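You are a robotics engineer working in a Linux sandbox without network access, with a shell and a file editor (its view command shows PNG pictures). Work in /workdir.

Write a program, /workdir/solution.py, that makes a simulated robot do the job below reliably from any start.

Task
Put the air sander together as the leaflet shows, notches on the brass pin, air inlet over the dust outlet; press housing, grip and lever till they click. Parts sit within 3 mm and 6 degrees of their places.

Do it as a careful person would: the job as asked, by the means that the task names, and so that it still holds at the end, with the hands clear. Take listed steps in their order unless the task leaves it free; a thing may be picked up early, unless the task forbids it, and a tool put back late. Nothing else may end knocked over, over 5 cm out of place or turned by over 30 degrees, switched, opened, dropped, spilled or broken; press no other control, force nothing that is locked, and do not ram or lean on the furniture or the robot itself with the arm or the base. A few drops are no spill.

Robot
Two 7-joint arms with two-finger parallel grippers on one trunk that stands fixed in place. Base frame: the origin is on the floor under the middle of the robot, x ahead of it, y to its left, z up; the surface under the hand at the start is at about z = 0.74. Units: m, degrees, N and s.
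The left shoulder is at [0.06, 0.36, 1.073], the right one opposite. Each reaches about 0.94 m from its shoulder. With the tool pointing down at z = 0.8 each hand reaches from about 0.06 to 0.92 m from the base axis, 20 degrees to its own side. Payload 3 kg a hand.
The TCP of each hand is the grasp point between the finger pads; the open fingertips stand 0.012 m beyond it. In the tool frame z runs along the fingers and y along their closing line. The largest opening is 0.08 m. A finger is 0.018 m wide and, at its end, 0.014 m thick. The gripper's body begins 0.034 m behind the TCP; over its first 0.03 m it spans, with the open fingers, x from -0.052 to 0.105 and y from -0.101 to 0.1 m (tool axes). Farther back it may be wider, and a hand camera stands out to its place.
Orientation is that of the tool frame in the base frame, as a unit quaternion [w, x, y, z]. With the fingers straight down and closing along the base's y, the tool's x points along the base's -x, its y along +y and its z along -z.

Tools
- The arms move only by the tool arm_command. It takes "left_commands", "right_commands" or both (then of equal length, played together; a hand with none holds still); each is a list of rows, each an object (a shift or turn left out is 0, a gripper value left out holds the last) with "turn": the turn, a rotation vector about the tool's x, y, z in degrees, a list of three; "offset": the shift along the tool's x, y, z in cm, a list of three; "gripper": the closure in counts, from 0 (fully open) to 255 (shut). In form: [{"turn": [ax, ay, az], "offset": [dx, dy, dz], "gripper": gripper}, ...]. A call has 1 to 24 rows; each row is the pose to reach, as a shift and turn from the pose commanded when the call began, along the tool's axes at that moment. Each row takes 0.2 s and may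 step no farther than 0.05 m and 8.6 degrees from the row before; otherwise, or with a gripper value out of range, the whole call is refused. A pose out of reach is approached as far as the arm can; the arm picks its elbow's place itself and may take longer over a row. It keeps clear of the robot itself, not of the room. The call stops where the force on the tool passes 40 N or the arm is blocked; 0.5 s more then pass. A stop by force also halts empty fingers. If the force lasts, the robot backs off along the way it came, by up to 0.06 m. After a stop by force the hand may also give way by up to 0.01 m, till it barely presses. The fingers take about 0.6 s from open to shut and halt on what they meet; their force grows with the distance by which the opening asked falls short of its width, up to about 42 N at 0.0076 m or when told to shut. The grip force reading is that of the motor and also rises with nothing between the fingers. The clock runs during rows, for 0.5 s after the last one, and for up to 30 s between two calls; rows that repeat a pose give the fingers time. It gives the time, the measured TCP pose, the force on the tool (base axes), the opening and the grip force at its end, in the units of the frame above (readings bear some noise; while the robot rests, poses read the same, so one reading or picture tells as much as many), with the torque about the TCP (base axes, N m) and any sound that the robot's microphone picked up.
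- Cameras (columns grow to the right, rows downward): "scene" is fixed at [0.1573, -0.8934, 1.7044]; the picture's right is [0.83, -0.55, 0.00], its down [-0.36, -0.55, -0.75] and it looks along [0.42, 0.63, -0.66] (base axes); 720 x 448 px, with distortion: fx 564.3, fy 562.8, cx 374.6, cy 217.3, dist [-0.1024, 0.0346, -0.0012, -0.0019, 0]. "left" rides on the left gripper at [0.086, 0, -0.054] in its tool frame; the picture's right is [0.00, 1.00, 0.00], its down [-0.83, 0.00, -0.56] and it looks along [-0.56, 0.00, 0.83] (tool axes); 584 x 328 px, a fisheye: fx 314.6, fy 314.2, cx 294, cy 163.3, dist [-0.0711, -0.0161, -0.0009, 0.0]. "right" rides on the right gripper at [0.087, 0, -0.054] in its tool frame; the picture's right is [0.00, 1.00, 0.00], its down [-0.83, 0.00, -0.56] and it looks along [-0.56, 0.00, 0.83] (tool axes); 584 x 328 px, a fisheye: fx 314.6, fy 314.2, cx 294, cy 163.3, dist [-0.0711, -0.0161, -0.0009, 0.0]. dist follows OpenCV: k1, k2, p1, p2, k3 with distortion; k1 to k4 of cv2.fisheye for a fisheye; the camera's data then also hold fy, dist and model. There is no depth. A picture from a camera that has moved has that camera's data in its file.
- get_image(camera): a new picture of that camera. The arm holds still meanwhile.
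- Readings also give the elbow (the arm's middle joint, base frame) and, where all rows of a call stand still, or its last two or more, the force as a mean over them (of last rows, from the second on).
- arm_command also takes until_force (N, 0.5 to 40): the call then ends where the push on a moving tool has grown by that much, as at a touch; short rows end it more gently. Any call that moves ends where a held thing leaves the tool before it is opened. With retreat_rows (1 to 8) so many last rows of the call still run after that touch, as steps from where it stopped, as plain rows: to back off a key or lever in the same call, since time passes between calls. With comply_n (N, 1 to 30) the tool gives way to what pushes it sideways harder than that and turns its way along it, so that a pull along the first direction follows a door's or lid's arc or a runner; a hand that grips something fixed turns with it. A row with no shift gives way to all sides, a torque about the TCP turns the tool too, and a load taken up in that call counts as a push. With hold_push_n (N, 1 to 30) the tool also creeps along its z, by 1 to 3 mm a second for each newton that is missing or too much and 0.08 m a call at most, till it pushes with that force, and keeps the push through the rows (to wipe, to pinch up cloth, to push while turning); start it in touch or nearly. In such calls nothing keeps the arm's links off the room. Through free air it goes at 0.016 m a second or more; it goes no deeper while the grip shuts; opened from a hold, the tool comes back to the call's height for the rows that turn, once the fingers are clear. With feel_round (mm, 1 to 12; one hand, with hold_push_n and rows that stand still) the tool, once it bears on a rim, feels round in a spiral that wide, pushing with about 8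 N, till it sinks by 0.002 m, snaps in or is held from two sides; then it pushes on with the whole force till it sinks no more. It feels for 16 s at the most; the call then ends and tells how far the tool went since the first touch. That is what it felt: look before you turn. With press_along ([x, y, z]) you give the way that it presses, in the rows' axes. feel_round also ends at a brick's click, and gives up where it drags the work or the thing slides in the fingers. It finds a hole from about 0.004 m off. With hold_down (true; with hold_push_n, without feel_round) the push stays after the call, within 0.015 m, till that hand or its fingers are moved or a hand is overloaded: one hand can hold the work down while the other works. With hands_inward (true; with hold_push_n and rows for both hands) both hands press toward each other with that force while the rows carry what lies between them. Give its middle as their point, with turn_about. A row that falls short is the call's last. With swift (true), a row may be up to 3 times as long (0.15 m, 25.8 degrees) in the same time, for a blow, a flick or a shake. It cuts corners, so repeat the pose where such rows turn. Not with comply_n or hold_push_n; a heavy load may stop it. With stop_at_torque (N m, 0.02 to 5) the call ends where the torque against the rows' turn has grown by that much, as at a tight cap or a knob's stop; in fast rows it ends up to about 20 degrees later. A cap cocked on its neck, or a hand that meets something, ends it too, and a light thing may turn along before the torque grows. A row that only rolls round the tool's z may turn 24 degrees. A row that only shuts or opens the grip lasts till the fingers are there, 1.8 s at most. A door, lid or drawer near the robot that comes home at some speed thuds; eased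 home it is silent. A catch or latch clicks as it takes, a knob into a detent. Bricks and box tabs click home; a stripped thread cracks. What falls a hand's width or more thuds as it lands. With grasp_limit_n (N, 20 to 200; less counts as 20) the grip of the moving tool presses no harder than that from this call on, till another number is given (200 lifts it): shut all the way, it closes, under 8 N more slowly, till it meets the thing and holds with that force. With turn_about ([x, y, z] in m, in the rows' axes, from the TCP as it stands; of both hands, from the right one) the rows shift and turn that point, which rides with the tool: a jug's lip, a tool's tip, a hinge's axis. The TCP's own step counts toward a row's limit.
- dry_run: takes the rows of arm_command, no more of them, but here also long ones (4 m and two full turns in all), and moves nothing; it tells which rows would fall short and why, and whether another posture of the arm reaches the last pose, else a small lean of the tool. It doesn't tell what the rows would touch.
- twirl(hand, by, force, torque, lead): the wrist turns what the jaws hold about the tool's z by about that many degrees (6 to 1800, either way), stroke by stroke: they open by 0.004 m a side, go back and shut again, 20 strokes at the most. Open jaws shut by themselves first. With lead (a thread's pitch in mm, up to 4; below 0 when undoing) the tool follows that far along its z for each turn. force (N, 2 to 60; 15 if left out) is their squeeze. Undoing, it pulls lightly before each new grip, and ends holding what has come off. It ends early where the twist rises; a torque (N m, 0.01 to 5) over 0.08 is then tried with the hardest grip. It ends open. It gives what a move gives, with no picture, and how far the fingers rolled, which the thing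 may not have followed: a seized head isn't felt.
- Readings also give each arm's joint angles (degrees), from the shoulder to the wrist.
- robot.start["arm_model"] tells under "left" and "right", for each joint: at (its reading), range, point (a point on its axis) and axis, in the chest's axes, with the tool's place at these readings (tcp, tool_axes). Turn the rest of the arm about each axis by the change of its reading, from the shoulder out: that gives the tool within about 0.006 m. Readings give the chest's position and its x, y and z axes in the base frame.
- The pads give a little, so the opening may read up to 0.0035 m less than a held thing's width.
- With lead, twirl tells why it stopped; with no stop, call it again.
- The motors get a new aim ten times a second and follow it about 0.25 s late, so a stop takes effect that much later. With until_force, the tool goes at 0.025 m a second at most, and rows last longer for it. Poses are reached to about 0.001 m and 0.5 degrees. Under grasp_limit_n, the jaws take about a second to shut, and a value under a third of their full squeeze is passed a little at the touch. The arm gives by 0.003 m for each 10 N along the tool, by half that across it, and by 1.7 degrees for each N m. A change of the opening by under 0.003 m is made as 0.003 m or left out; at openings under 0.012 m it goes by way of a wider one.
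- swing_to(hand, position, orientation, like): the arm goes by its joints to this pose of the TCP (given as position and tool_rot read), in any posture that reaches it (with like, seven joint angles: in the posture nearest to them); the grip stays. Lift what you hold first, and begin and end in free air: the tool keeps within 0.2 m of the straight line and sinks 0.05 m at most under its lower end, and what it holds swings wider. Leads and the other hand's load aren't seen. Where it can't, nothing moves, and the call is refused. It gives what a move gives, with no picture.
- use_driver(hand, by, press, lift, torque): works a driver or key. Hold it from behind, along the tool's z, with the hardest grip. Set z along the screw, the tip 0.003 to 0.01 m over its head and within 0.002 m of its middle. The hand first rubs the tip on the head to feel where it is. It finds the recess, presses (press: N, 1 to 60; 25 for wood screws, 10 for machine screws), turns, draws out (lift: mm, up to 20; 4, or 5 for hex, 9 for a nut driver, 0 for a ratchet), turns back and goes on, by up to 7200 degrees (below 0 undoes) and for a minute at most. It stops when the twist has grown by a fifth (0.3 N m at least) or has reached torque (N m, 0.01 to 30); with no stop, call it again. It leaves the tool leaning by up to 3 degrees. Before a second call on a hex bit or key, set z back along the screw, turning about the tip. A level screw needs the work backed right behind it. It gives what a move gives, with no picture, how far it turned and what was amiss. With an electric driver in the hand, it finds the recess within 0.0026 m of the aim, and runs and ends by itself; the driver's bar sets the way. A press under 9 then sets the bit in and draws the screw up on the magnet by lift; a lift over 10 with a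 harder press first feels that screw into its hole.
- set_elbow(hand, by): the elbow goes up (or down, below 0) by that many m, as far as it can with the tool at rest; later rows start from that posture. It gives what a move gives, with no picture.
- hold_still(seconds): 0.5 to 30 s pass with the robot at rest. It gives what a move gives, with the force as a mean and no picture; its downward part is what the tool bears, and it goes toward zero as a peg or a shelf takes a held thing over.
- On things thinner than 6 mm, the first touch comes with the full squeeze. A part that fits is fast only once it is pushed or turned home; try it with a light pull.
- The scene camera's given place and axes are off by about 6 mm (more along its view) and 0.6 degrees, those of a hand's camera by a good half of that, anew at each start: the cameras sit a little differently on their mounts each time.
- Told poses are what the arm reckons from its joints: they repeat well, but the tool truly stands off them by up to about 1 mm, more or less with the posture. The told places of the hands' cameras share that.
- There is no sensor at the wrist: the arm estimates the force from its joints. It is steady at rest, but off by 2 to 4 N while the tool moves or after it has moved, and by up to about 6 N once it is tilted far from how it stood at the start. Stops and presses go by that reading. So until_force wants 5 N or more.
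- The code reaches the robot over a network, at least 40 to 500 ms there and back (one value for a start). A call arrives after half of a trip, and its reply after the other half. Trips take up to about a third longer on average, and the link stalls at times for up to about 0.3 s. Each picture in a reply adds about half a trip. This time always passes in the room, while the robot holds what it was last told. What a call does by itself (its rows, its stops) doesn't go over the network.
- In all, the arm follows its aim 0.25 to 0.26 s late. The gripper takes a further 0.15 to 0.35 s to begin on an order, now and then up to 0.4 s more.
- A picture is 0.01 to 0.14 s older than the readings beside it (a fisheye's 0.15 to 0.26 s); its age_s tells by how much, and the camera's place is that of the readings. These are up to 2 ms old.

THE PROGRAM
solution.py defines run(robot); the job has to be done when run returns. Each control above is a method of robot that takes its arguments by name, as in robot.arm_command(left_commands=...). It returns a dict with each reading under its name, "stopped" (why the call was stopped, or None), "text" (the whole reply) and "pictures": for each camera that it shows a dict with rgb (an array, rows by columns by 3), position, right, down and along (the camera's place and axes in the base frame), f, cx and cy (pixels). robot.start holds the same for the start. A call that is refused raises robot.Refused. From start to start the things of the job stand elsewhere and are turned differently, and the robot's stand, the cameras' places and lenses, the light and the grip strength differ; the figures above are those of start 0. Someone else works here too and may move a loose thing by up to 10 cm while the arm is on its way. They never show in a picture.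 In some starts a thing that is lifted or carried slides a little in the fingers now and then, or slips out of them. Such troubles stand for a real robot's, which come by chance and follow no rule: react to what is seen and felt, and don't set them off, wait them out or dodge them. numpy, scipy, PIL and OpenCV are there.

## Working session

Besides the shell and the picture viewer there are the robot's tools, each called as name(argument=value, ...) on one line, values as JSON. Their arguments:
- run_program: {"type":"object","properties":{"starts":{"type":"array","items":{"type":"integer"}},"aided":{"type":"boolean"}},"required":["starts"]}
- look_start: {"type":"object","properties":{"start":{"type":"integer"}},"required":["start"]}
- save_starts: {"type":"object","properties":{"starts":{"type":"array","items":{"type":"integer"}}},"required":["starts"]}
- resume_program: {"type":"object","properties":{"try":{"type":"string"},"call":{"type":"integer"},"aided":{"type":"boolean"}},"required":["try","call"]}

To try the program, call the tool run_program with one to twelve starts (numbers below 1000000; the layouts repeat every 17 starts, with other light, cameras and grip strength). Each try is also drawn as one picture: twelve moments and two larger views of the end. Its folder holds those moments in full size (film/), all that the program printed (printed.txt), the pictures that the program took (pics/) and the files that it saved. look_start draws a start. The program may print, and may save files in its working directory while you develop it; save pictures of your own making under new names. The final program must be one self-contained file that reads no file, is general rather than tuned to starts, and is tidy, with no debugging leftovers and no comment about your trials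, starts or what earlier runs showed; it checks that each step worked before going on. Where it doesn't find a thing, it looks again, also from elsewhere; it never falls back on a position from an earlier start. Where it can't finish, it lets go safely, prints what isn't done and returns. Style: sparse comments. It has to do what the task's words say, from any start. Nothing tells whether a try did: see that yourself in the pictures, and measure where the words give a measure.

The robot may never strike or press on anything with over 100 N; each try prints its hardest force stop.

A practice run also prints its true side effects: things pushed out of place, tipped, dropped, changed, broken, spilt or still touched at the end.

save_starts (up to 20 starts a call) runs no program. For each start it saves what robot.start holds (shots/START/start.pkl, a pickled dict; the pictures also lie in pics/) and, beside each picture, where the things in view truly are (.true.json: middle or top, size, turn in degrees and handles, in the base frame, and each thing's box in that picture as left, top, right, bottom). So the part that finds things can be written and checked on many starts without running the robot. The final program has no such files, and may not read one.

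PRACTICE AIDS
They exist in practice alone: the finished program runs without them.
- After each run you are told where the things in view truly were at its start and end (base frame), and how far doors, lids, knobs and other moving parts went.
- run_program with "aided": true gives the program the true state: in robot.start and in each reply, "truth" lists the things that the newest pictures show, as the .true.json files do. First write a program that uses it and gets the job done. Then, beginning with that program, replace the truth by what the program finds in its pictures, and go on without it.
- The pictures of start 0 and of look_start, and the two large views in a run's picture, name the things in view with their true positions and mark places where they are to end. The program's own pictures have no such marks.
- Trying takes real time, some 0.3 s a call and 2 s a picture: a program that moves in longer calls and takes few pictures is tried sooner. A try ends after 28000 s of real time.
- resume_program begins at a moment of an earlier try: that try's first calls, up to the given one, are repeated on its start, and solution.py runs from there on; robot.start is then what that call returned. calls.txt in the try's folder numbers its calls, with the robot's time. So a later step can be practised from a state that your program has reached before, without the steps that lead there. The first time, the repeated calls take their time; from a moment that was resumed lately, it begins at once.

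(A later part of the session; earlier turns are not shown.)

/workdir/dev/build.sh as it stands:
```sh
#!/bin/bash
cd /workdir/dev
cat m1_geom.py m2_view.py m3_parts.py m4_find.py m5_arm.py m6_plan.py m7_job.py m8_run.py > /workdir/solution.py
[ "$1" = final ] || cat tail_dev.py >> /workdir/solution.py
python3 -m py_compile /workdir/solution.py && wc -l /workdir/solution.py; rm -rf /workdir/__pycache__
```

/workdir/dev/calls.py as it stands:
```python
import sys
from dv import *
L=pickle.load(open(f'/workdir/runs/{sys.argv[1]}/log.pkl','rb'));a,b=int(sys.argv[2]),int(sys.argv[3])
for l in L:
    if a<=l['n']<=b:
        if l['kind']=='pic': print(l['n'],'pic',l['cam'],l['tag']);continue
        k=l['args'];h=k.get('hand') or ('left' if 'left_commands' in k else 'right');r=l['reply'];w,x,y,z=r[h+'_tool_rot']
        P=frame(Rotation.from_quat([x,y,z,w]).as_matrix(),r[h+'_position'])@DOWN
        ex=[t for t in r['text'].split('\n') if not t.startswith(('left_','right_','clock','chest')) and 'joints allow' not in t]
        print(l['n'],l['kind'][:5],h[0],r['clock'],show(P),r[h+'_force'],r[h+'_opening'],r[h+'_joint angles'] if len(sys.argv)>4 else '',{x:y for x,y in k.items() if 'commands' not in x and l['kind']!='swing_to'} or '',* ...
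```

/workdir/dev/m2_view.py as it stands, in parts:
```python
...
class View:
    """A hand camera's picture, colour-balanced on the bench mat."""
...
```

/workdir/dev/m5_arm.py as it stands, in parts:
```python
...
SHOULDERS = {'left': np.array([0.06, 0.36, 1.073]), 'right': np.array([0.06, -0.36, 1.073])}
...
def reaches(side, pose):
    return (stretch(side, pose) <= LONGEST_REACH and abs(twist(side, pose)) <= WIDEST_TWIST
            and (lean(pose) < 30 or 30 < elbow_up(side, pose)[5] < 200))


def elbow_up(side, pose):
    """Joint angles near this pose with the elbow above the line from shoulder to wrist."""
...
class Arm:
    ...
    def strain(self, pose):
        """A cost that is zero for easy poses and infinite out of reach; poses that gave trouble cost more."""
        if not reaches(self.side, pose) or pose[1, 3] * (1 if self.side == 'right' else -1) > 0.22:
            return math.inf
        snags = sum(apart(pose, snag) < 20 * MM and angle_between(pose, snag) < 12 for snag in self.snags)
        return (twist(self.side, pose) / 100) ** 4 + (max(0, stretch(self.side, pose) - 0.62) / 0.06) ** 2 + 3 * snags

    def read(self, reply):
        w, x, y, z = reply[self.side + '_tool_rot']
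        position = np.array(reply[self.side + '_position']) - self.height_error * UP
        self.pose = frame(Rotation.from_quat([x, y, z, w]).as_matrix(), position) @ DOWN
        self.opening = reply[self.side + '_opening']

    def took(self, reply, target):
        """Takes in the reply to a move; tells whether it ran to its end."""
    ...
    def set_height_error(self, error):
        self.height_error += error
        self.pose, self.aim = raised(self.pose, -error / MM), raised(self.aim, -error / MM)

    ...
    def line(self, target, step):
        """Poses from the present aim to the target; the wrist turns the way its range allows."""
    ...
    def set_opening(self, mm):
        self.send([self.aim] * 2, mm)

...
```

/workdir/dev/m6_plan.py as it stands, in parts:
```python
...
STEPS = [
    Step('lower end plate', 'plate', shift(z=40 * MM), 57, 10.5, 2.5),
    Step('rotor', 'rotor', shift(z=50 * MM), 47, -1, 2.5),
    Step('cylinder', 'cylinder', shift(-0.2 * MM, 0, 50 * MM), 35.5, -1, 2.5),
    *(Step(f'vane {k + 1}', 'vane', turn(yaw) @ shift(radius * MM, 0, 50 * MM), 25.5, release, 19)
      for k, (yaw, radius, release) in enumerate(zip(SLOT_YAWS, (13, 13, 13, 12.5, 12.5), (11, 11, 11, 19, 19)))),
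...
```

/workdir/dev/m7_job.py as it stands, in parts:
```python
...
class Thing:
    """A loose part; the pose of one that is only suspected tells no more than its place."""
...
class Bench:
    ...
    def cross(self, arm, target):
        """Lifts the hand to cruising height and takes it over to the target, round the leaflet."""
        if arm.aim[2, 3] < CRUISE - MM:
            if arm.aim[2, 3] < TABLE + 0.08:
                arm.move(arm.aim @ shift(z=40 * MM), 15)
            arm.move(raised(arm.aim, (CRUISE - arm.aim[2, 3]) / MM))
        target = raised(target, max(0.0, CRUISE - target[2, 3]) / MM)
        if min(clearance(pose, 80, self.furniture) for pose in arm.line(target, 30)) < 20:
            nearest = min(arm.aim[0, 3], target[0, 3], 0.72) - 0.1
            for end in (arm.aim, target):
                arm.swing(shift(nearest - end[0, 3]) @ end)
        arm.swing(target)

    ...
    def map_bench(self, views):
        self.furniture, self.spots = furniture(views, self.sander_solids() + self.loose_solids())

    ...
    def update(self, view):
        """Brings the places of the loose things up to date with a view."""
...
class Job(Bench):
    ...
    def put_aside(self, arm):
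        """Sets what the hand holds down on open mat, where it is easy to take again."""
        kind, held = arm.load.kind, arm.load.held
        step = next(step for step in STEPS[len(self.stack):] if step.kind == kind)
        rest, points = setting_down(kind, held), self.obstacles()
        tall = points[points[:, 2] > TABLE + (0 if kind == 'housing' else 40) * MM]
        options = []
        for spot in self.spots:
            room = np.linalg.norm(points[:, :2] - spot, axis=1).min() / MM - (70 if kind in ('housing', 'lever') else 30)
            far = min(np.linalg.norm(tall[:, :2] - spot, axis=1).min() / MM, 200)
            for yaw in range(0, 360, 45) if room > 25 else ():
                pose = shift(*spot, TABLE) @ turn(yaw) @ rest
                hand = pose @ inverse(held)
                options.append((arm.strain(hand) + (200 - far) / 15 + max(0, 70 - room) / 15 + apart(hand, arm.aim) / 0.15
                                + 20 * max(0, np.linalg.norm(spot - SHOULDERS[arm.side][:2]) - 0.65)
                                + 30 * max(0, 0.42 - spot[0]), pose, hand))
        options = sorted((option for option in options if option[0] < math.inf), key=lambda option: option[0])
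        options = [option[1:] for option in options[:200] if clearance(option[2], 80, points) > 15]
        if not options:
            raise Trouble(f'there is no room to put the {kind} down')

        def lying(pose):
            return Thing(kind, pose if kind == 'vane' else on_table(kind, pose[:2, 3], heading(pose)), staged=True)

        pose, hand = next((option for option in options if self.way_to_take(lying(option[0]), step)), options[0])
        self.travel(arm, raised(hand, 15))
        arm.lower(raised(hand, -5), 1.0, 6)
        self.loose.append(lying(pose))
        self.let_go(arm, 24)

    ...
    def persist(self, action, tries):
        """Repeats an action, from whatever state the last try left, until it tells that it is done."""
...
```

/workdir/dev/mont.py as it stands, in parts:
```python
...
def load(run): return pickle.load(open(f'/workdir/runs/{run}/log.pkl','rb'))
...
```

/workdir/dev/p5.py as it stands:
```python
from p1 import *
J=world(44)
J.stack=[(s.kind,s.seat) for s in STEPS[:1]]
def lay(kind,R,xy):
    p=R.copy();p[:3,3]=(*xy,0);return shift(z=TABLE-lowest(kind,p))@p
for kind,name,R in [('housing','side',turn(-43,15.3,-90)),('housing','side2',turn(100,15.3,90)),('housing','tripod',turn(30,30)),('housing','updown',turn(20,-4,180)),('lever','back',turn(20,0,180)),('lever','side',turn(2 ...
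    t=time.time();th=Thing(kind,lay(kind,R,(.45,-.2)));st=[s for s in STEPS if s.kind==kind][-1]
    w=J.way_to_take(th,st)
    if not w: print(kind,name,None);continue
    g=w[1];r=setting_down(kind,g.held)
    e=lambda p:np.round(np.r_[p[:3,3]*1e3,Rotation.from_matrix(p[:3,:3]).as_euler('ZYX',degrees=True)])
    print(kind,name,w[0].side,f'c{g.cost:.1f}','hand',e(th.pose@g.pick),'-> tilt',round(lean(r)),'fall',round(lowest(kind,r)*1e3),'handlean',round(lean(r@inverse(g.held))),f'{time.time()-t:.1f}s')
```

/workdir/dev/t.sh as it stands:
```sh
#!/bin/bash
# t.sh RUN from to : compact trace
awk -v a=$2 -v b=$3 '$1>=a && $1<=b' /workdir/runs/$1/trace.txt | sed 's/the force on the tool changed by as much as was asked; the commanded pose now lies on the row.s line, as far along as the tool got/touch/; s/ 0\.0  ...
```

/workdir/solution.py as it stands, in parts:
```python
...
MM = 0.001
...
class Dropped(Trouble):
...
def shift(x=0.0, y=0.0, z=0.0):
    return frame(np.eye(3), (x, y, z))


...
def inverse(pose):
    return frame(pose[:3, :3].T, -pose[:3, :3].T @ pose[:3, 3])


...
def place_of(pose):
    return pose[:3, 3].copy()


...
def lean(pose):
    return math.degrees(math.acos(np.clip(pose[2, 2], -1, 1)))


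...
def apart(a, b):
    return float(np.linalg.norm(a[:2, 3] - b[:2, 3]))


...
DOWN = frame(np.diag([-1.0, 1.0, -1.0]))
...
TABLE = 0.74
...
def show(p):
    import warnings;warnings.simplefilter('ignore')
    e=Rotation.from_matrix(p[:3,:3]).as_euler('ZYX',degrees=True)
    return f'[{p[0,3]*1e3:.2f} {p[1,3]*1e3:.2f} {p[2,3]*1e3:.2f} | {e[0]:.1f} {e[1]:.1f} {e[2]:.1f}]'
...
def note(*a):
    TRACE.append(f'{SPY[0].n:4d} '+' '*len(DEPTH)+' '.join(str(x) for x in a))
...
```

```bash
cd /workdir/dev; cat > exr.py <<'E'

def restore(robot):
    L=pickle.load(open(f'/workdir/runs/{RUN}/log.pkl','rb'));P=[l for l in L if l['kind']=='pic']
    robot.n=CALL;job=Job(robot);last=[l for l in P if l['n']<=CALL][-1]
    for arm in job.arms:
        l=[l for l in P if l['cam']==arm.side and l['dz']][-1];arm.mounting[:]=l['mounting'];arm.set_height_error(l['dz'])
        robot.log.append(dict(l,n=0,tag='old'))
    job.base,job.stack,job.stand=last['base'],list(last['stack']),last['stand']
    S=[l for l in P if l['tag']=='prepare/survey'];robot.log+=S
    A={a.side:a for a in job.arms}
    V=[View(l['pic'],np.array(l['state'][l['cam']+'_position']),l['state'][l['cam']+'_opening'],A[l['cam']].mounting) for l in S]
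    first=[l for l in P if l['n']>S[-1]['n'] and l['loose']][0];robot.log.append(first)
    job.loose=[Thing(k,p) for k,p in first['loose']];job.map_bench(V);job.surveys=1
    job.loose=[Thing(k,p) for k,p in last['loose']]
    return job

def finish(job,upto=99):
    try:
        for step in STEPS[len(job.stack):upto]: job.persist(partial(job.advance, step), 20)
    except Trouble as trouble: print(trouble)
    print('stack',len(job.stack))

def run(robot):
    job=restore(robot);act(job)
E
cat > res.sh <<'E'
#!/bin/bash
# res.sh RUN CALL 'python body of act(job)'
cd /workdir/dev
{ cat m1_geom.py m2_view.py m3_parts.py m4_find.py m5_arm.py m6_plan.py m7_job.py exr.py; echo "RUN,CALL='$1',$2"; echo "def act(job):"; echo "$3" | sed 's/^/    /'; cat tail_dev.py; } > /workdir/solution.py
python3 -m py_compile /workdir/solution.py; rm -rf /workdir/__pycache__
E
chmod +x res.sh; ./res.sh 018_start10 481 'finish(job,11)'
```

```text
(no output)
```

resume_program(try="018_start10", call=481, aided=true)

```text
start 10: the program ran to its end; ended at 912 s after 109 calls; force stops 0; side effects: none; picture: runs/019_start10/film.png
truly, at the start (base frame, m): sander base middle [0.474, 0.075, 0.788], turned -162.0 degrees; end plate middle [0.522, 0.235, 0.745], turned 128.0 degrees; end plate middle [0.634, 0.304, 0.745], turned 8.0 degrees; motor cylinder middle [0.72, 0.318, 0.753], turned -93.0 degrees; slotted rotor middle [0.395, 0.372, 0.753], turned 9.0 degrees; rotor vane middle [0.679, -0.028, 0.759], turned -85.0 degrees; rotor vane middle [0.683, -0.068, 0.759], turned -85.0 degrees; rotor vane middle [0.687, -0.108, 0.759], turned -85.0 degrees; rotor vane middle [0.69, -0.148, 0.759], turned -85.0 degrees; rotor vane middle [0.694, -0.188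, 0.759], turned -85.0 degrees; ball bearing middle [0.675, 0.401, 0.744], turned -149.0 degrees; sander housing middle [0.682, 0.1, 0.774], turned -100.0 degrees; palm grip middle [0.549, 0.425, 0.749], turned 107.0 degrees; throttle lever middle [0.669, -0.279, 0.746], turned 80.0 degrees; lever rest middle [0.6, -0.235, 0.747], turned -90.0 degrees; vane stand middle [0.687, -0.108, 0.747], turned -85.0 degrees
truly, at the end (base frame, m): sander base middle [0.474, 0.074, 0.788], turned -162.0 degrees; sander housing middle [0.458, 0.069, 0.814], turned -162.0 degrees; palm grip middle [0.549, 0.425, 0.749], turned 107.0 degrees; throttle lever middle [0.669, -0.279, 0.746], turned 80.0 degrees; vane stand middle [0.655, -0.111, 0.748], turned -85.0 degrees; lever rest middle [0.6, -0.235, 0.747], turned -90.0 degrees; leaflet middle [0.863, 0.056, 0.873], turned -97.0 degrees
the left arm fell short
the left arm fell short
the left arm fell short
the left arm fell short
the left arm fell short
the left arm fell short
the left arm fell short
the left arm fell short
the left arm fell short
the left arm fell short
the left arm fell short
the left arm fell short
the left arm fell short
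the left arm fell short
the left arm fell short
the left arm fell short
the left arm fell short
stack 11
calls 590 clock 912.3
```

```bash
cd /workdir/dev; ./t.sh 019_start10 0 600 160 | head -70; python3 calls.py 019_start10 490 520 j | cut -c1-330
```

```text
 481 > advance housing
 481 > inspect housing[685.54 128.45 740.00 | -99.9]
 484 settle housing -> ([683.85 127.56 740.00 | 149.7] 0.08)
 488 settle housing -> ([683.25 134.66 740.00 | 124.9] 0.09)
 488 > relocate housing[685.54 128.45 740.00 | -99.9] (view484 view488)
 488 locate housing -> ([582.30 166.35 768.38 | -43.2 15.8 -89.9] 0.86)
 488 = relocate -> True
 488 > pick housing[582.30 166.35 769.53 | -43.2 15.8 -89.9] left Grip([-4.50 -5.36 52.00 | -130.0 90.0 0.0] 0)
 492 settle housing -> ([581.88 165.77 768.22 | -43.2 15.8 -89.9] 0.95)
 495 = lower 2.50 7 [-0.3 0.28 0.91] -> -0.07
 497 > put_aside left
 505 = lower 1.00 6 -> 3.44
 507 > advance housing
 507 > inspect housing[416.00 620.00 740.00 | 174.9]
 509 X inspect Trouble('the left arm fell short')
 509 X find Trouble('the left arm fell short')
 509 X advance Trouble('the left arm fell short')
 509 > advance housing
 509 > inspect housing[416.00 620.00 740.00 | 174.9]
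 511 X inspect Trouble('the left arm fell short')
 511 X find Trouble('the left arm fell short')
 511 X advance Trouble('the left arm fell short')
 511 > advance housing
 511 > inspect housing[416.00 620.00 740.00 | 174.9]
 513 X inspect Trouble('the left arm fell short')
 513 X find Trouble('the left arm fell short')
 513 X advance Trouble('the left arm fell short')
 513 > advance housing
 513 > inspect housing[416.00 620.00 740.00 | 174.9]
 515 X inspect Trouble('the left arm fell short')
 515 X find Trouble('the left arm fell short')
 515 X advance Trouble('the left arm fell short')
 515 > advance housing
 515 > inspect housing[416.00 620.00 740.00 | 174.9]
 517 X inspect Trouble('the left arm fell short')
 517 X find Trouble('the left arm fell short')
 517 X advance Trouble('the left arm fell short')
 517 > advance housing
 517 > inspect housing[416.00 620.00 740.00 | 174.9]
 519 X inspect Trouble('the left arm fell short')
 519 X find Trouble('the left arm fell short')
 519 X advance Trouble('the left arm fell short')
 519 > advance housing
 519 > inspect housing[416.00 620.00 740.00 | 174.9]
 521 X inspect Trouble('the left arm fell short')
 521 X find Trouble('the left arm fell short')
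 521 X advance Trouble('the left arm fell short')
 521 > advance housing
 521 > inspect housing[416.00 620.00 740.00 | 174.9]
 523 X inspect Trouble('the left arm fell short')
 523 X find Trouble('the left arm fell short')
 523 X advance Trouble('the left arm fell short')
 523 > advance housing
 523 > inspect housing[416.00 620.00 740.00 | 174.9]
 525 X inspect Trouble('the left arm fell short')
 525 X find Trouble('the left arm fell short')
 525 X advance Trouble('the left arm fell short')
 525 > advance housing
 525 > inspect housing[416.00 620.00 740.00 | 174.9]
 527 X inspect Trouble('the left arm fell short')
 527 X find Trouble('the left arm fell short')
 527 X advance Trouble('the left arm fell short')
 527 > advance housing
 527 > inspect housing[416.00 620.00 740.00 | 174.9]
 529 X inspect Trouble('the left arm fell short')
 529 X find Trouble('the left arm fell short')
 529 X advance Trouble('the left arm fell short')
 529 > advance housing
 529 > inspect housing[416.00 620.00 740.00 | 174.9]
 531 X inspect Trouble('the left arm fell short')
490 swing l 769.3 [598.90 221.80 939.80 | -133.1 -0.1 24.3] [0.7, 1.0, -0.5] 0.0799 [-9.0, 7.7, 24.3, 137.9, 31.4, 15.9, -147.4] 
491 arm_c l 772.5 [598.90 221.20 826.50 | -133.1 -0.1 24.3] [0.8, 1.5, -0.5] 0.0649 [-12.5, 26.6, 29.2, 135.8, 34.2, -0.4, -155.6] 
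492 pic left advance/pick
493 arm_c l 774.2 [607.30 212.60 798.40 | -133.1 -0.1 24.1] [0.9, 1.8, -1.6] 0.0649 [-10.4, 32.4, 27.7, 132.6, 32.7, -3.2, -155.1] 
494 arm_c l 776.0 [609.50 211.40 792.90 | -133.1 -0.1 24.3] [0.7, 2.2, -0.6] 0.0649 [-10.0, 33.4, 27.4, 131.9, 32.3, -3.6, -155.0] 
495 arm_c l 778.3 [615.90 205.60 774.80 | -133.1 -0.1 24.1] [0.7, 0.8, -1.4] 0.0649 [-8.6, 37.0, 26.3, 129.4, 31.3, -4.9, -154.6] {'until_force': 7}
496 arm_c l 780.0 [615.80 205.60 774.80 | -133.0 -0.2 24.1] [0.9, 0.7, -1.2] 0.0568 [-8.5, 37.0, 26.2, 129.4, 31.4, -4.8, -154.6] 
497 arm_c l 782.2 [603.70 216.80 811.20 | -133.1 -0.1 24.1] [0.7, 0.0, -3.0] 0.0568 [-10.1, 29.6, 27.6, 133.7, 36.5, -1.6, -157.8] 
498 arm_c l 784.1 [591.50 228.20 847.50 | -133.1 -0.1 24.1] [0.6, 0.5, -4.0] 0.0568 [-13.1, 22.0, 29.5, 137.8, 36.9, 2.3, -157.1] 
499 arm_c l 785.5 [591.40 227.70 940.70 | -133.1 -0.1 24.1] [1.3, 1.2, -3.5] 0.0568 [-11.9, 6.4, 26.9, 139.4, 32.4, 16.0, -148.6] 
500 swing l 787.2 [546.10 327.90 940.60 | -87.1 -26.6 -2.7] [0.5, 1.4, -3.3] 0.0568 [-18.9, 3.7, 15.7, 135.8, 34.6, 49.4, -115.8] 
501 swing l 789.0 [500.80 428.50 940.20 | -38.5 -8.8 -41.5] [0.0, 0.8, -1.2] 0.0568 [-25.5, 11.9, 5.9, 124.3, 26.0, 78.9, -74.5] 
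502 swing l 790.7 [459.60 518.20 940.40 | -17.1 32.5 -53.1] [0.7, 0.1, -1.6] 0.0568 [-31.2, 25.1, 0.5, 108.6, 17.7, 103.5, -36.3] 
503 swing l 792.5 [414.10 618.80 940.10 | 43.5 79.8 -1.5] [0.0, 0.2, -3.1] 0.0568 [-39.4, 43.4, -0.2, 86.5, 7.0, 129.6, 5.1] 
504 arm_c l 795.8 [414.50 618.30 812.10 | 45.3 80.1 0.3] [-0.4, -0.2, -1.2] 0.0568 [-38.8, 58.0, -0.7, 81.1, 6.8, 120.9, 4.0] 
505 arm_c l 800.5 [415.30 618.60 796.00 | 45.5 80.2 0.4] [0.3, 0.4, -0.1] 0.0568 [-38.8, 60.4, -0.7, 79.5, 6.8, 120.3, 3.9] {'until_force': 6} stopped in row 20 (left hand): the force on the tool changed by as much as was asked; the commanded pose now lies on the row's line, as far along as the tool got
506 arm_c l 801.9 [415.30 618.60 796.00 | 45.5 80.2 0.4] [0.5, 0.5, 0.0] 0.0799 [-38.8, 60.4, -0.7, 79.5, 6.8, 120.3, 3.9] 
507 arm_c l 803.8 [452.50 657.10 805.60 | 45.3 80.1 0.3] [-0.5, -0.5, -0.4] 0.0799 [-39.6, 70.9, -0.6, 57.1, 7.0, 132.0, 5.1] 
508 arm_c l 805.0 [471.90 676.10 810.40 | 45.2 79.9 0.1] [0.5, -0.7, -0.4] 0.0799 [-41.0, 86.4, 1.9, 27.3, 6.7, 145.9, 8.2]  left hand out of reach, approached as far as the arm can: row 3 (row 3: the arm is stretched; short by 0.013 m and 0.0 degrees)
509 arm_c l 806.0 [471.70 676.00 810.70 | 45.6 80.0 0.5] [0.4, -0.2, -0.6] 0.0799 [-41.0, 86.3, 1.9, 27.3, 6.7, 146.0, 8.2]  left hand out of reach, approached as far as the arm can: row 1 (row 1: the arm is stretched; short by 0.013 m and 0.0 degrees)
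510 arm_c l 806.8 [471.70 676.00 810.70 | 45.4 80.0 0.3] [0.3, -0.2, -0.5] 0.0799 [-41.1, 86.0, 2.0, 28.0, 6.6, 145.7, 8.2]  left hand out of reach, approached as far as the arm can: row 1 (row 1: the arm is stretched; short by 0.013 m and 0.0 degrees)
511 arm_c l 807.6 [471.60 676.00 810.60 | 45.4 80.0 0.3] [0.3, -0.2, -0.6] 0.0799 [-41.1, 86.0, 2.0, 28.0, 6.6, 145.7, 8.2]  left hand out of reach, approached as far as the arm can: row 1 (row 1: the arm is stretched; short by 0.013 m and 0.0 degrees)
512 arm_c l 808.4 [471.00 675.80 811.50 | 45.6 80.0 0.5] [-0.7, 0.4, -0.9] 0.0799 [-41.9, 85.0, 4.4, 29.8, 4.8, 145.0, 8.9]  left hand out of reach, approached as far as the arm can: row 1 (row 1: the arm is stretched; short by 0.013 m and 0.0 degrees)
513 arm_c l 809.2 [471.30 675.70 811.50 | 45.3 80.1 0.3] [-0.6, 0.5, -1.0] 0.0799 [-41.8, 85.0, 4.3, 29.8, 4.8, 145.0, 8.9]  left hand out of reach, approached as far as the arm can: row 1 (row 1: the arm is stretched; short by 0.013 m and 0.0 degrees)
514 arm_c l 810.0 [471.50 677.10 811.70 | 45.2 79.9 0.1] [0.5, 0.2, -0.3] 0.0799 [-41.9, 85.8, 4.4, 28.1, 4.7, 145.6, 8.9]  left hand out of reach, approached as far as the arm can: row 1 (row 1: the arm is stretched; short by 0.013 m and 0.0 degrees)
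515 arm_c l 810.7 [471.70 677.40 812.70 | 45.6 79.9 0.6] [0.4, -0.1, -0.8] 0.0799 [-41.9, 85.7, 4.4, 28.2, 4.7, 145.7, 8.9]  left hand out of reach, approached as far as the arm can: row 1 (row 1: the arm is stretched; short by 0.013 m and 0.0 degrees)
516 arm_c l 811.5 [471.70 677.30 812.60 | 45.6 79.9 0.6] [0.4, -0.2, -0.8] 0.0799 [-41.9, 85.7, 4.4, 28.2, 4.7, 145.7, 8.9]  left hand out of reach, approached as far as the arm can: row 1 (row 1: the arm is stretched; short by 0.013 m and 0.0 degrees)
517 arm_c l 812.3 [471.70 677.30 812.70 | 45.6 79.9 0.6] [0.4, -0.2, -0.8] 0.0799 [-41.9, 85.7, 4.4, 28.2, 4.7, 145.7, 8.9]  left hand out of reach, approached as far as the arm can: row 1 (row 1: the arm is stretched; short by 0.013 m and 0.0 degrees)
518 arm_c l 813.1 [471.40 677.50 813.90 | 45.6 79.9 0.6] [0.9, 0.0, -1.1] 0.0799 [-41.9, 85.4, 4.4, 28.6, 4.7, 145.6, 8.9]  left hand out of reach, approached as far as the arm can: row 1 (row 1: the arm is stretched; short by 0.013 m and 0.0 degrees)
519 arm_c l 813.9 [471.40 677.50 813.80 | 45.4 80.0 0.3] [0.9, 0.1, -1.1] 0.0799 [-41.9, 85.4, 4.4, 28.6, 4.7, 145.6, 8.9]  left hand out of reach, approached as far as the arm can: row 1 (row 1: the arm is stretched; short by 0.013 m and 0.0 degrees)
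520 arm_c l 814.7 [471.40 677.50 813.80 | 45.4 80.0 0.3] [1.0, 0.1, -1.0] 0.0799 [-41.9, 85.4, 4.4, 28.6, 4.7, 145.6, 8.9]  left hand out of reach, approached as far as the arm can: row 1 (row 1: the arm is stretched; short by 0.013 m and 0.0 degrees)
```

```bash
cd /workdir/dev; python3 - <<'E'
import pickle,numpy as np
s=pickle.load(open('/workdir/shots/0/start.pkl','rb'))
m=s['arm_model']
for h in ('left','right'):
    x=m[h]
    if isinstance(x,dict):
        for k,v in x.items():
            if k=='joints':
                for j in v: print(h,j)
            else: print(h,k,v)
    else: print(x)
E
./t.sh 019_start10 540 600 160 | grep -v "fell short" | head -50
```

```text
left at [5.72, -5.74, 3.67, 131.46, 0.45, 54.31, 9.17]
left range [[-164.0, 164.0], [-99.0, 99.0], [-164.0, 164.0], [6.0, 174.0], [-164.0, 164.0], [-33.0, 179.0], [-209.0, 119.0]]
left point [[0.06, 0.36, 0.0], [0.06, 0.36, 0.0], [0.0286, 0.3632, 0.3144], [0.1095, 0.3497, 0.3226], [0.4648, 0.2921, 0.1654], [0.4648, 0.2921, 0.1654], [0.5516, 0.2781, 0.0583]]
left axis [[0.0, 0.0, -1.0], [0.0997, 0.995, 0.0], [0.0995, -0.01, -0.995], [0.163, 0.9866, 0.0064], [-0.8015, 0.1286, 0.584], [0.1584, 0.9874, 0.0], [0.0006, -0.0001, 1.0]]
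left slides [False, False, False, False, False, False, False]
left tcp [0.5516, 0.2781, -0.0417]
left tool_axes [[-1.0, -0.0009, 0.0006], [-0.0009, 1.0, 0.0001], [-0.0006, 0.0001, -1.0]]
right at [14.02, -0.76, 3.99, 123.56, 0.05, 57.13, 17.91]
right range [[-164.0, 164.0], [-99.0, 99.0], [-164.0, 164.0], [6.0, 174.0], [-164.0, 164.0], [-33.0, 179.0], [-209.0, 119.0]]
right point [[0.06, -0.36, 0.0], [0.06, -0.36, 0.0], [0.0559, -0.361, 0.316], [0.1344, -0.3355, 0.3171], [0.4839, -0.2221, 0.1784], [0.4839, -0.2221, 0.1784], [0.5677, -0.1949, 0.0714]]
right axis [[0.0, 0.0, 1.0], [-0.2422, 0.9702, 0.0], [-0.0128, -0.0032, 0.9999], [-0.3091, 0.951, -0.0009], [0.7995, 0.2593, -0.5418], [-0.3087, 0.9512, -0.0002], [0.0011, 0.0001, -1.0]]
right slides [False, False, False, False, False, False, False]
right tcp [0.5678, -0.1949, -0.0286]
right tool_axes [[-1.0, -0.0013, -0.0011], [-0.0013, 1.0, 0.0001], [0.0011, 0.0001, -1.0]]
 541 > advance housing
 541 > inspect housing[416.00 620.00 740.00 | 174.9]
 547 settle housing -> ([417.15 621.46 740.00 | 176.3] 0.92)
 547 > pick housing[417.15 621.46 740.00 | 176.3] left Grip([0.00 0.00 48.00 | 160.0] 0)
 551 settle housing -> ([417.35 620.94 740.00 | 176.9] 0.86)
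 554 = lower 2.50 7 [0. 0. 1.] -> 0.13
 556 fit housing_edges view556 d [-0.36 -0.04 -0.00 | 0.2] 0.76
 557 > insert left housing 0
 564 fit <lambda> view564 d [-0.05 0.02 0.10 | -0.0 -0.1 -0.1] 0.95
 564 fit base_edges view564 d [0.04 -0.07 0.00 | 0.1] 0.99
 564 = aim_point -> [484.94 78.55 780.00 | -161.6]
 573 = lower 1.50 13 -> -0.00
 575 > advance housing
 575 > examine housing
 576 fit base_edges view576 d [-0.05 0.15 0.00 | -0.1] 0.67
 576 fit base_edges view576 d [-1.42 0.65 0.00 | -0.1] 0.67
 580 fit base_edges view580 d [-0.01 0.01 0.00 | -0.0] 0.98
 583 fit base_edges view583 d [-0.28 0.37 0.00 | 0.1] 0.98
 583 fit fitted_edges view583 d [-0.06 0.34 0.14 | -0.1 -0.1 -0.1] 0.97
 583 = examine -> [485.63 78.86 780.14 | -161.9 -0.1 -0.1]
 583 > press housing
 587 = lower 1.50 6 -> 4.53
 588 = lower 1.00 18 -> 15.53
 589 ! stopped in row 15 (left hand): touch heard: snap
 589 = lower 1.00 28 -> 14.43
```

```bash
cd /workdir/dev; python3 - <<'E'
s=open('m5_arm.py').read()
s=s.replace("30 < elbow_up(side, pose)[5] < 200","-20 < elbow_up(side, pose)[5] < 160")
open('m5_arm.py','w').write(s)
s=open('m7_job.py').read()
s=s.replace('''            if arm.aim[2, 3] < TABLE + 0.08:
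''','''            if arm.aim[2, 3] < TABLE + 0.08 and lean(arm.aim) < 60:
''')
old=s[s.index("                options.append((arm.strain(hand) + (200"):s.index("        options = sorted((option")]
new='''                outlying = (max(0, np.linalg.norm(spot - SHOULDERS[arm.side][:2]) - 0.65) + max(0, 0.42 - spot[0])
                            + max(0, abs(spot[1]) - 0.45))
                options.append((max(arm.strain(hand), arm.strain(hand @ shift(z=55 * MM))) + (200 - far) / 15
                                + max(0, 70 - room) / 15 + apart(hand, arm.aim) / 0.1 + 30 * outlying, pose, hand))
'''
s=s.replace(old,new)
open('m7_job.py','w').write(s)
E
cat > chaos.py <<'E'

# ---- drop tests: the fingers are opened on purpose on the way
ODDS={'lever':.75,'housing':.6,'grip':.6,'cylinder':.5,'rotor':.5,'plate':.25,'bearing':.4,'vane':.15}
DROPS={}
_swing=Arm.swing
def swing(self,target):
    job=JOB[0]
    if 'rng' not in DROPS: DROPS['rng']=np.random.default_rng(int(abs(job.arms[0].mounting[0])*1e9)%100000+SEED) if job.arms[0].mounting.any() else None
    rng=DROPS['rng']
    if rng is None: DROPS.pop('rng')
    n=len(job.stack)
    if self.load and 'aim_point' in DEPTH and DROPS.get(n,0)<2 and apart(self.aim,target)>.03 and rng.random()<ODDS[self.load.kind]:
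        DROPS[n]=DROPS.get(n,0)+1
        poses=self.line(target,25);k=int(rng.integers(0,len(poses)));load=self.load;self.load=None
        a=max(0,k-3)
        if a: _swing(self,poses[a-1])
        rows=[]
        for i,pose in enumerate(poses[a:k+4]):
            step=DOWN@inverse(self.aim)@pose@DOWN
            rows.append({'offset':(100*place_of(step)).tolist(),'turn':Rotation.from_matrix(step[:3,:3]).as_rotvec(degrees=True).tolist()})
            if a+i>=k-1: rows[-1]['gripper']=int(255*(1-min(80,load.width+14)/80))
        self.took(self.robot.arm_command(**{self.side+'_commands':rows}),poses[a:k+4][-1])
        self.set_opening(min(80,load.width+14))
        note('CHAOS drop',load.kind,show(poses[k]));print('test drop:',load.kind)
        raise Dropped(load.kind,place_of(self.pose))
    _swing(self,target)
Arm.swing=swing
E
cat > chaos.sh <<'E'
#!/bin/bash
cd /workdir/dev; ./build.sh; echo "SEED=$1" >> /workdir/solution.py; cat chaos.py >> /workdir/solution.py; [ -n "$2" ] && echo "ODDS.update($2)" >> /workdir/solution.py; python3 -m py_compile /workdir/solution.py; rm -rf /workdir/__pycache__
E
chmod +x chaos.sh; ./chaos.sh 1; python3 p5.py 2>&1 | head -3
```

```text
2132 /workdir/solution.py
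housing side left c9.1 hand [ 483. -160.  775. -133.    0.   25.] -> tilt 10 fall 0 handlean 80 0.1s
housing side2 left c12.0 hand [ 502. -194.  775. -170.    0.  -25.] -> tilt 10 fall 0 handlean 80 0.1s
housing tripod right c1.5 hand [ 471. -188.  796.   74.   23.   20.] -> tilt 0 fall 0 handlean 0 0.0s
```

run_program(starts=[7,8,9,11,12,13,15,16], aided=true)

```text
start 7: the program ran to its end; ended at 2172 s after 1271 calls; force stops 0; side effects: none; picture: runs/020_start7/film.png
truly, at the start (base frame, m): sander base middle [0.529, -0.007, 0.788], turned 4.0 degrees; end plate middle [0.542, 0.243, 0.745], turned 11.0 degrees; end plate middle [0.522, 0.114, 0.745], turned 76.0 degrees; motor cylinder middle [0.677, 0.107, 0.753], turned 123.0 degrees; slotted rotor middle [0.675, 0.266, 0.753], turned -123.0 degrees; rotor vane middle [0.793, -0.157, 0.759], turned -82.0 degrees; rotor vane middle [0.799, -0.197, 0.759], turned -82.0 degrees; rotor vane middle [0.804, -0.236, 0.759], turned -82.0 degrees; rotor vane middle [0.81, -0.276, 0.759], turned -82.0 degrees; rotor vane middle [0.816, -0.315, 0.759], turned -82.0 degrees; ball bearing middle [0.753, 0.138, 0.744], turned 29.0 degrees; sander housing middle [0.549, -0.181, 0.774], turned 152.0 degrees; palm grip middle [0.587, 0.392, 0.749], turned 93.0 degrees; throttle lever middle [0.673, 0.02, 0.746], turned -114.0 degrees; lever rest middle [0.7, -0.285, 0.747], turned -90.0 degrees; vane stand middle [0.804, -0.236, 0.747], turned -82.0 degrees
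truly, at the end (base frame, m): sander base middle [0.53, -0.008, 0.788], turned 4.0 degrees; sander housing middle [0.546, -0.006, 0.814], turned 4.0 degrees; palm grip middle [0.518, -0.008, 0.842], turned 101.0 degrees; throttle lever middle [0.542, 0.088, 0.752], turned 131.0 degrees
test drop: rotor
the rotor has slipped out of the fingers
test drop: rotor
the rotor has slipped out of the fingers
the vane has slipped out of the fingers
test drop: vane
the vane has slipped out of the fingers
the vane has slid in the fingers
test drop: vane
the vane has slipped out of the fingers
test drop: vane
the vane has slipped out of the fingers
the plate is not where it was
test drop: bearing
the bearing has slipped out of the fingers
the grip has slipped out of the fingers
test drop: lever
the lever has slipped out of the fingers
the lever has slipped out of the fingers
test drop: lever
the lever has slipped out of the fingers
the lever cannot be reached
the lever cannot be reached
the lever cannot be reached
the lever cannot be reached
the lever cannot be reached
the lever cannot be reached
the lever cannot be reached
the lever cannot be reached
the lever cannot be reached
the lever cannot be reached
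the lever cannot be reached
the lever cannot be reached
the lever cannot be reached
the lever cannot be reached
the lever cannot be reached
the lever cannot be reached
it has not worked after many tries
not fitted: lever
calls 1271 clock 2172.0

start 8: the program ran to its end; ended at 2523 s after 1549 calls; force stops 0; side effects: as housing was dropped, not set down; as cylinder was dropped, not set down; picture: runs/020_start8/film.png
truly, at the start (base frame, m): sander base middle [0.63, 0.027, 0.788], turned -73.0 degrees; end plate middle [0.37, 0.348, 0.745], turned 38.0 degrees; end plate middle [0.441, 0.155, 0.745], turned -171.0 degrees; motor cylinder middle [0.496, 0.071, 0.753], turned 149.0 degrees; slotted rotor middle [0.581, -0.178, 0.753], turned -72.0 degrees; rotor vane middle [0.682, -0.108, 0.759], turned -90.0 degrees; rotor vane middle [0.682, -0.148, 0.759], turned -90.0 degrees; rotor vane middle [0.682, -0.188, 0.759], turned -90.0 degrees; rotor vane middle [0.683, -0.228, 0.759], turned -90.0 degrees; rotor vane middle [0.683, -0.268, 0.759], turned -90.0 degrees; ball bearing middle [0.584, 0.423, 0.744], turned 67.0 degrees; sander housing middle [0.412, 0.022, 0.774], turned 88.0 degrees; palm grip middle [0.571, 0.303, 0.749], turned -135.0 degrees; throttle lever middle [0.727, -0.386, 0.746], turned 20.0 degrees; lever rest middle [0.6, -0.285, 0.747], turned -90.0 degrees; vane stand middle [0.682, -0.188, 0.747], turned -90.0 degrees
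truly, at the end (base frame, m): sander base middle [0.631, 0.027, 0.788], turned -73.0 degrees; sander housing middle [0.636, 0.011, 0.814], turned -72.0 degrees; palm grip middle [0.627, 0.039, 0.842], turned -48.0 degrees; throttle lever middle [0.644, -0.092, 0.751], turned -85.0 degrees; lever rest middle [0.6, -0.285, 0.747], turned -90.0 degrees
test drop: rotor
the rotor has slipped out of the fingers
test drop: rotor
the rotor has slipped out of the fingers
test drop: cylinder
the cylinder has slipped out of the fingers
test drop: vane
the vane has slipped out of the fingers
the vane has slid in the fingers
test drop: vane
the vane has slipped out of the fingers
the fingers missed the plate
test drop: bearing
the bearing has slipped out of the fingers
test drop: housing
the housing has slipped out of the fingers
test drop: housing
the housing has slipped out of the fingers
test drop: grip
the grip has slipped out of the fingers
test drop: grip
the grip has slipped out of the fingers
test drop: lever
the lever has slipped out of the fingers
the lever cannot be reached
the lever cannot be reached
the lever cannot be reached
the lever cannot be reached
the lever cannot be reached
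the lever cannot be reached
the lever cannot be reached
the lever cannot be reached
the lever cannot be reached
the lever cannot be reached
the lever cannot be reached
the lever cannot be reached
the lever cannot be reached
the lever cannot be reached
the lever cannot be reached
the lever cannot be reached
the lever cannot be reached
the lever cannot be reached
the lever cannot be reached
it has not worked after many tries
not fitted: lever
calls 1549 clock 2522.9

start 9: the program ran to its end; ended at 1854 s after 1112 calls; force stops 0; side effects: none; picture: runs/020_start9/film.png
truly, at the start (base frame, m): sander base middle [0.531, -0.077, 0.788], turned -85.0 degrees; end plate middle [0.503, 0.184, 0.745], turned 126.0 degrees; end plate middle [0.411, 0.241, 0.745], turned 82.0 degrees; motor cylinder middle [0.691, -0.043, 0.753], turned -9.0 degrees; slotted rotor middle [0.669, 0.117, 0.753], turned 26.0 degrees; rotor vane middle [0.689, -0.188, 0.759], turned -88.0 degrees; rotor vane middle [0.69, -0.228, 0.759], turned -88.0 degrees; rotor vane middle [0.692, -0.268, 0.759], turned -88.0 degrees; rotor vane middle [0.693, -0.308, 0.759], turned -88.0 degrees; rotor vane middle [0.695, -0.348, 0.759], turned -88.0 degrees; ball bearing middle [0.576, 0.246, 0.744], turned -126.0 degrees; sander housing middle [0.572, -0.234, 0.774], turned 130.0 degrees; palm grip middle [0.583, 0.08, 0.749], turned 148.0 degrees; throttle lever middle [0.777, -0.31, 0.746], turned -13.0 degrees; lever rest middle [0.6, -0.335, 0.747], turned -90.0 degrees; vane stand middle [0.692, -0.268, 0.747], turned -88.0 degrees
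truly, at the end (base frame, m): sander base middle [0.531, -0.077, 0.788], turned -85.0 degrees; end plate middle [0.53, -0.065, 0.821], turned -86.0 degrees; end plate middle [0.53, -0.065, 0.785], turned -86.0 degrees; motor cylinder middle [0.53, -0.065, 0.803], turned -86.0 degrees; ball bearing middle [0.53, -0.065, 0.831], turned -166.0 degrees; sander housing middle [0.226, -0.475, 0.773], turned -158.0 degrees; palm grip middle [0.583, 0.08, 0.749], turned 148.0 degrees; throttle lever middle [0.777, -0.31, 0.746], turned -13.0 degrees; lever rest middle [0.601, -0.335, 0.747], turned -90.0 degrees
test drop: cylinder
the cylinder has slipped out of the fingers
test drop: cylinder
the cylinder has slipped out of the fingers
the cylinder has slipped out of the fingers
test drop: vane
the vane has slipped out of the fingers
the plate has slipped out of the fingers
test drop: housing
the housing has slipped out of the fingers
the housing has slipped out of the fingers
the housing has slipped out of the fingers
the right arm fell short
the right arm fell short
the right arm fell short
it has not worked after many tries
not fitted: housing, palm grip, lever
calls 1109 clock 1853.5

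start 11: the program ran to its end; ended at 1378 s after 805 calls; force stops 0; side effects: none; picture: runs/020_start11/film.png
truly, at the start (base frame, m): sander base middle [0.552, 0.019, 0.788], turned 27.0 degrees; end plate middle [0.818, 0.286, 0.745], turned 91.0 degrees; end plate middle [0.46, 0.153, 0.745], turned 172.0 degrees; motor cylinder middle [0.688, 0.259, 0.753], turned 97.0 degrees; slotted rotor middle [0.642, 0.156, 0.753], turned 120.0 degrees; rotor vane middle [0.774, -0.01, 0.759], turned -73.0 degrees; rotor vane middle [0.786, -0.048, 0.759], turned -73.0 degrees; rotor vane middle [0.797, -0.086, 0.759], turned -73.0 degrees; rotor vane middle [0.809, -0.125, 0.759], turned -73.0 degrees; rotor vane middle [0.821, -0.163, 0.759], turned -73.0 degrees; ball bearing middle [0.704, 0.166, 0.744], turned 154.0 degrees; sander housing middle [0.479, -0.123, 0.774], turned -172.0 degrees; palm grip middle [0.587, 0.407, 0.749], turned 143.0 degrees; throttle lever middle [0.871, -0.332, 0.746], turned 38.0 degrees; lever rest middle [0.7, -0.285, 0.747], turned -90.0 degrees; vane stand middle [0.797, -0.086, 0.747], turned -73.0 degrees
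truly, at the end (base frame, m): sander base middle [0.553, 0.018, 0.788], turned 27.0 degrees; sander housing middle [0.567, 0.026, 0.814], turned 28.0 degrees; palm grip middle [0.542, 0.013, 0.842], turned 77.0 degrees; throttle lever middle [0.561, 0.024, 0.852], turned 27.0 degrees
test drop: vane
the vane has slipped out of the fingers
the vane has slid in the fingers
test drop: vane
the vane has slipped out of the fingers
test drop: housing
the housing has slipped out of the fingers
test drop: lever
the lever has slipped out of the fingers
the sander is assembled
calls 805 clock 1377.7

start 12: the program ran to its end; ended at 1676 s after 1003 calls; force stops 0; side effects: none; picture: runs/020_start12/film.png
truly, at the start (base frame, m): sander base middle [0.607, -0.075, 0.788], turned 178.0 degrees; end plate middle [0.496, 0.106, 0.745], turned -156.0 degrees; end plate middle [0.744, 0.016, 0.745], turned 126.0 degrees; motor cylinder middle [0.71, 0.144, 0.753], turned 126.0 degrees; slotted rotor middle [0.789, 0.25, 0.753], turned -115.0 degrees; rotor vane middle [0.762, -0.063, 0.759], turned -92.0 degrees; rotor vane middle [0.761, -0.103, 0.759], turned -92.0 degrees; rotor vane middle [0.759, -0.143, 0.759], turned -92.0 degrees; rotor vane middle [0.758, -0.183, 0.759], turned -92.0 degrees; rotor vane middle [0.756, -0.223, 0.759], turned -92.0 degrees; ball bearing middle [0.58, 0.056, 0.744], turned 143.0 degrees; sander housing middle [0.658, -0.222, 0.774], turned -1.0 degrees; palm grip middle [0.479, 0.279, 0.749], turned 131.0 degrees; throttle lever middle [0.442, -0.257, 0.746], turned 8.0 degrees; lever rest middle [0.7, -0.335, 0.747], turned -90.0 degrees; vane stand middle [0.759, -0.143, 0.747], turned -92.0 degrees
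truly, at the end (base frame, m): sander base middle [0.607, -0.075, 0.788], turned 178.0 degrees; end plate middle [0.619, -0.075, 0.785], turned 179.0 degrees; end plate middle [0.619, -0.076, 0.821], turned 179.0 degrees; motor cylinder middle [0.62, -0.076, 0.803], turned 177.0 degrees; ball bearing middle [0.619, -0.075, 0.83], turned 142.0 degrees; sander housing middle [0.662, -0.135, 0.77], turned 26.0 degrees; palm grip middle [0.479, 0.279, 0.749], turned 131.0 degrees; throttle lever middle [0.442, -0.257, 0.746], turned 8.0 degrees
the plate is not where it was
test drop: rotor
the rotor has slipped out of the fingers
test drop: rotor
the rotor has slipped out of the fingers
test drop: housing
the housing has slipped out of the fingers
the housing cannot be reached
the housing cannot be reached
the housing cannot be reached
the housing cannot be reached
the housing cannot be reached
the housing cannot be reached
the housing cannot be reached
the housing cannot be reached
the housing cannot be reached
the housing cannot be reached
the housing cannot be reached
the housing cannot be reached
the housing cannot be reached
the housing cannot be reached
the housing cannot be reached
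the housing cannot be reached
the housing cannot be reached
the housing cannot be reached
the housing cannot be reached
it has not worked after many tries
not fitted: housing, palm grip, lever
calls 1003 clock 1675.5

start 13: the program ran to its end; ended at 750 s after 476 calls; force stops 0; side effects: none; picture: runs/020_start13/film.png
truly, at the start (base frame, m): sander base middle [0.581, -0.029, 0.788], turned -176.0 degrees; end plate middle [0.429, 0.094, 0.745], turned -142.0 degrees; end plate middle [0.411, -0.002, 0.745], turned 150.0 degrees; motor cylinder middle [0.628, 0.264, 0.753], turned -72.0 degrees; slotted rotor middle [0.595, -0.225, 0.753], turned 45.0 degrees; rotor vane middle [0.706, -0.143, 0.759], turned -99.0 degrees; rotor vane middle [0.699, -0.182, 0.759], turned -99.0 degrees; rotor vane middle [0.693, -0.222, 0.759], turned -99.0 degrees; rotor vane middle [0.687, -0.261, 0.759], turned -99.0 degrees; rotor vane middle [0.68, -0.301, 0.759], turned -99.0 degrees; ball bearing middle [0.416, 0.16, 0.744], turned -133.0 degrees; sander housing middle [0.419, -0.294, 0.774], turned 114.0 degrees; palm grip middle [0.468, 0.287, 0.749], turned 103.0 degrees; throttle lever middle [0.38, -0.161, 0.746], turned 97.0 degrees; lever rest middle [0.6, -0.335, 0.747], turned -90.0 degrees; vane stand middle [0.693, -0.222, 0.747], turned -99.0 degrees
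truly, at the end (base frame, m): sander base middle [0.581, -0.029, 0.789], turned -176.0 degrees; end plate middle [0.453, 0.077, 0.745], turned -146.0 degrees; end plate middle [0.592, -0.029, 0.785], turned -175.0 degrees; motor cylinder middle [0.628, 0.264, 0.753], turned -72.0 degrees; slotted rotor middle [0.41, -0.247, 0.757], turned -156.0 degrees; rotor vane middle [0.706, -0.143, 0.759], turned -99.0 degrees; rotor vane middle [0.699, -0.182, 0.759], turned -99.0 degrees; rotor vane middle [0.693, -0.222, 0.759], turned -99.0 degrees; rotor vane middle [0.687, -0.261, 0.759], turned -99.0 degrees; rotor vane middle [0.68, -0.301, 0.759], turned -99.0 degrees; ball bearing middle [0.416, 0.16, 0.744], turned -133.0 degrees; sander housing middle [0.418, -0.294, 0.774], turned 116.0 degrees; palm grip middle [0.468, 0.287, 0.749], turned 103.0 degrees; throttle lever middle [0.38, -0.161, 0.746], turned 97.0 degrees; lever rest middle [0.6, -0.335, 0.747], turned -90.0 degrees
test drop: plate
the plate has slipped out of the fingers
test drop: rotor
the rotor has slipped out of the fingers
no rotor can be found
not fitted: rotor, cylinder, vane 1, vane 2, vane 3, vane 4, vane 5, upper end plate, bearing, housing, palm grip, lever
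calls 476 clock 749.8

start 15: the program ran to its end; ended at 2133 s after 1270 calls; force stops 0; side effects: none; picture: runs/020_start15/film.png
truly, at the start (base frame, m): sander base middle [0.698, 0.005, 0.788], turned -93.0 degrees; end plate middle [0.548, -0.017, 0.745], turned -145.0 degrees; end plate middle [0.723, 0.219, 0.745], turned 156.0 degrees; motor cylinder middle [0.617, 0.261, 0.753], turned -70.0 degrees; slotted rotor middle [0.56, 0.055, 0.753], turned 88.0 degrees; rotor vane middle [0.827, -0.112, 0.759], turned -85.0 degrees; rotor vane middle [0.83, -0.152, 0.759], turned -85.0 degrees; rotor vane middle [0.833, -0.192, 0.759], turned -85.0 degrees; rotor vane middle [0.837, -0.231, 0.759], turned -85.0 degrees; rotor vane middle [0.84, -0.271, 0.759], turned -85.0 degrees; ball bearing middle [0.835, 0.07, 0.744], turned -122.0 degrees; sander housing middle [0.609, -0.173, 0.774], turned 114.0 degrees; palm grip middle [0.739, 0.336, 0.749], turned 12.0 degrees; throttle lever middle [0.631, -0.33, 0.746], turned -12.0 degrees; lever rest middle [0.75, -0.285, 0.747], turned -90.0 degrees; vane stand middle [0.833, -0.192, 0.747], turned -85.0 degrees
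truly, at the end (base frame, m): sander base middle [0.699, 0.006, 0.788], turned -92.0 degrees; sander housing middle [0.699, -0.011, 0.814], turned -92.0 degrees; palm grip middle [0.699, 0.017, 0.842], turned -34.0 degrees; throttle lever middle [0.699, -0.005, 0.852], turned -92.0 degrees
test drop: plate
the plate has slipped out of the fingers
test drop: cylinder
the cylinder has slipped out of the fingers
the cylinder does not go on
test drop: cylinder
the cylinder has slipped out of the fingers
test drop: vane
the vane has slipped out of the fingers
test drop: plate
the plate has slipped out of the fingers
the plate has slipped out of the fingers
the bearing has slipped out of the fingers
test drop: bearing
the bearing has slipped out of the fingers
test drop: bearing
the bearing has slipped out of the fingers
test drop: lever
the lever has slipped out of the fingers
the lever has slipped out of the fingers
the lever has slipped out of the fingers
the lever has slipped out of the fingers
the sander is assembled
calls 1270 clock 2133.1

start 16: the program ran to its end; ended at 2304 s after 1193 calls; force stops 0; side effects: none; picture: runs/020_start16/film.png
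truly, at the start (base frame, m): sander base middle [0.612, -0.092, 0.788], turned -91.0 degrees; end plate middle [0.78, 0.055, 0.745], turned 110.0 degrees; end plate middle [0.659, 0.202, 0.745], turned -84.0 degrees; motor cylinder middle [0.494, -0.1, 0.753], turned 56.0 degrees; slotted rotor middle [0.728, -0.05, 0.753], turned -104.0 degrees; rotor vane middle [0.751, -0.188, 0.759], turned -87.0 degrees; rotor vane middle [0.753, -0.228, 0.759], turned -87.0 degrees; rotor vane middle [0.755, -0.268, 0.759], turned -87.0 degrees; rotor vane middle [0.758, -0.308, 0.759], turned -87.0 degrees; rotor vane middle [0.76, -0.348, 0.759], turned -87.0 degrees; ball bearing middle [0.762, 0.227, 0.744], turned 128.0 degrees; sander housing middle [0.491, -0.253, 0.774], turned 155.0 degrees; palm grip middle [0.689, 0.068, 0.749], turned -132.0 degrees; throttle lever middle [0.788, -0.091, 0.746], turned -78.0 degrees; lever rest middle [0.65, -0.335, 0.747], turned -90.0 degrees; vane stand middle [0.755, -0.268, 0.747], turned -87.0 degrees
truly, at the end (base frame, m): sander base middle [0.613, -0.091, 0.788], turned -91.0 degrees; sander housing middle [0.613, -0.108, 0.814], turned -91.0 degrees; palm grip middle [0.613, -0.08, 0.842], turned -163.0 degrees; throttle lever middle [0.613, -0.102, 0.852], turned -91.0 degrees
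test drop: cylinder
the cylinder has slipped out of the fingers
the vane has slid in the fingers
the vane has slipped out of the fingers
the housing is not where it was
the housing has slipped out of the fingers
test drop: grip
the grip has slipped out of the fingers
test drop: grip
the grip has slipped out of the fingers
the grip is not where it was
the fingers missed the grip
the grip has slipped out of the fingers
test drop: lever
the lever has slipped out of the fingers
the right arm was stopped on its way
the sander is assembled
calls 1193 clock 2303.8
```

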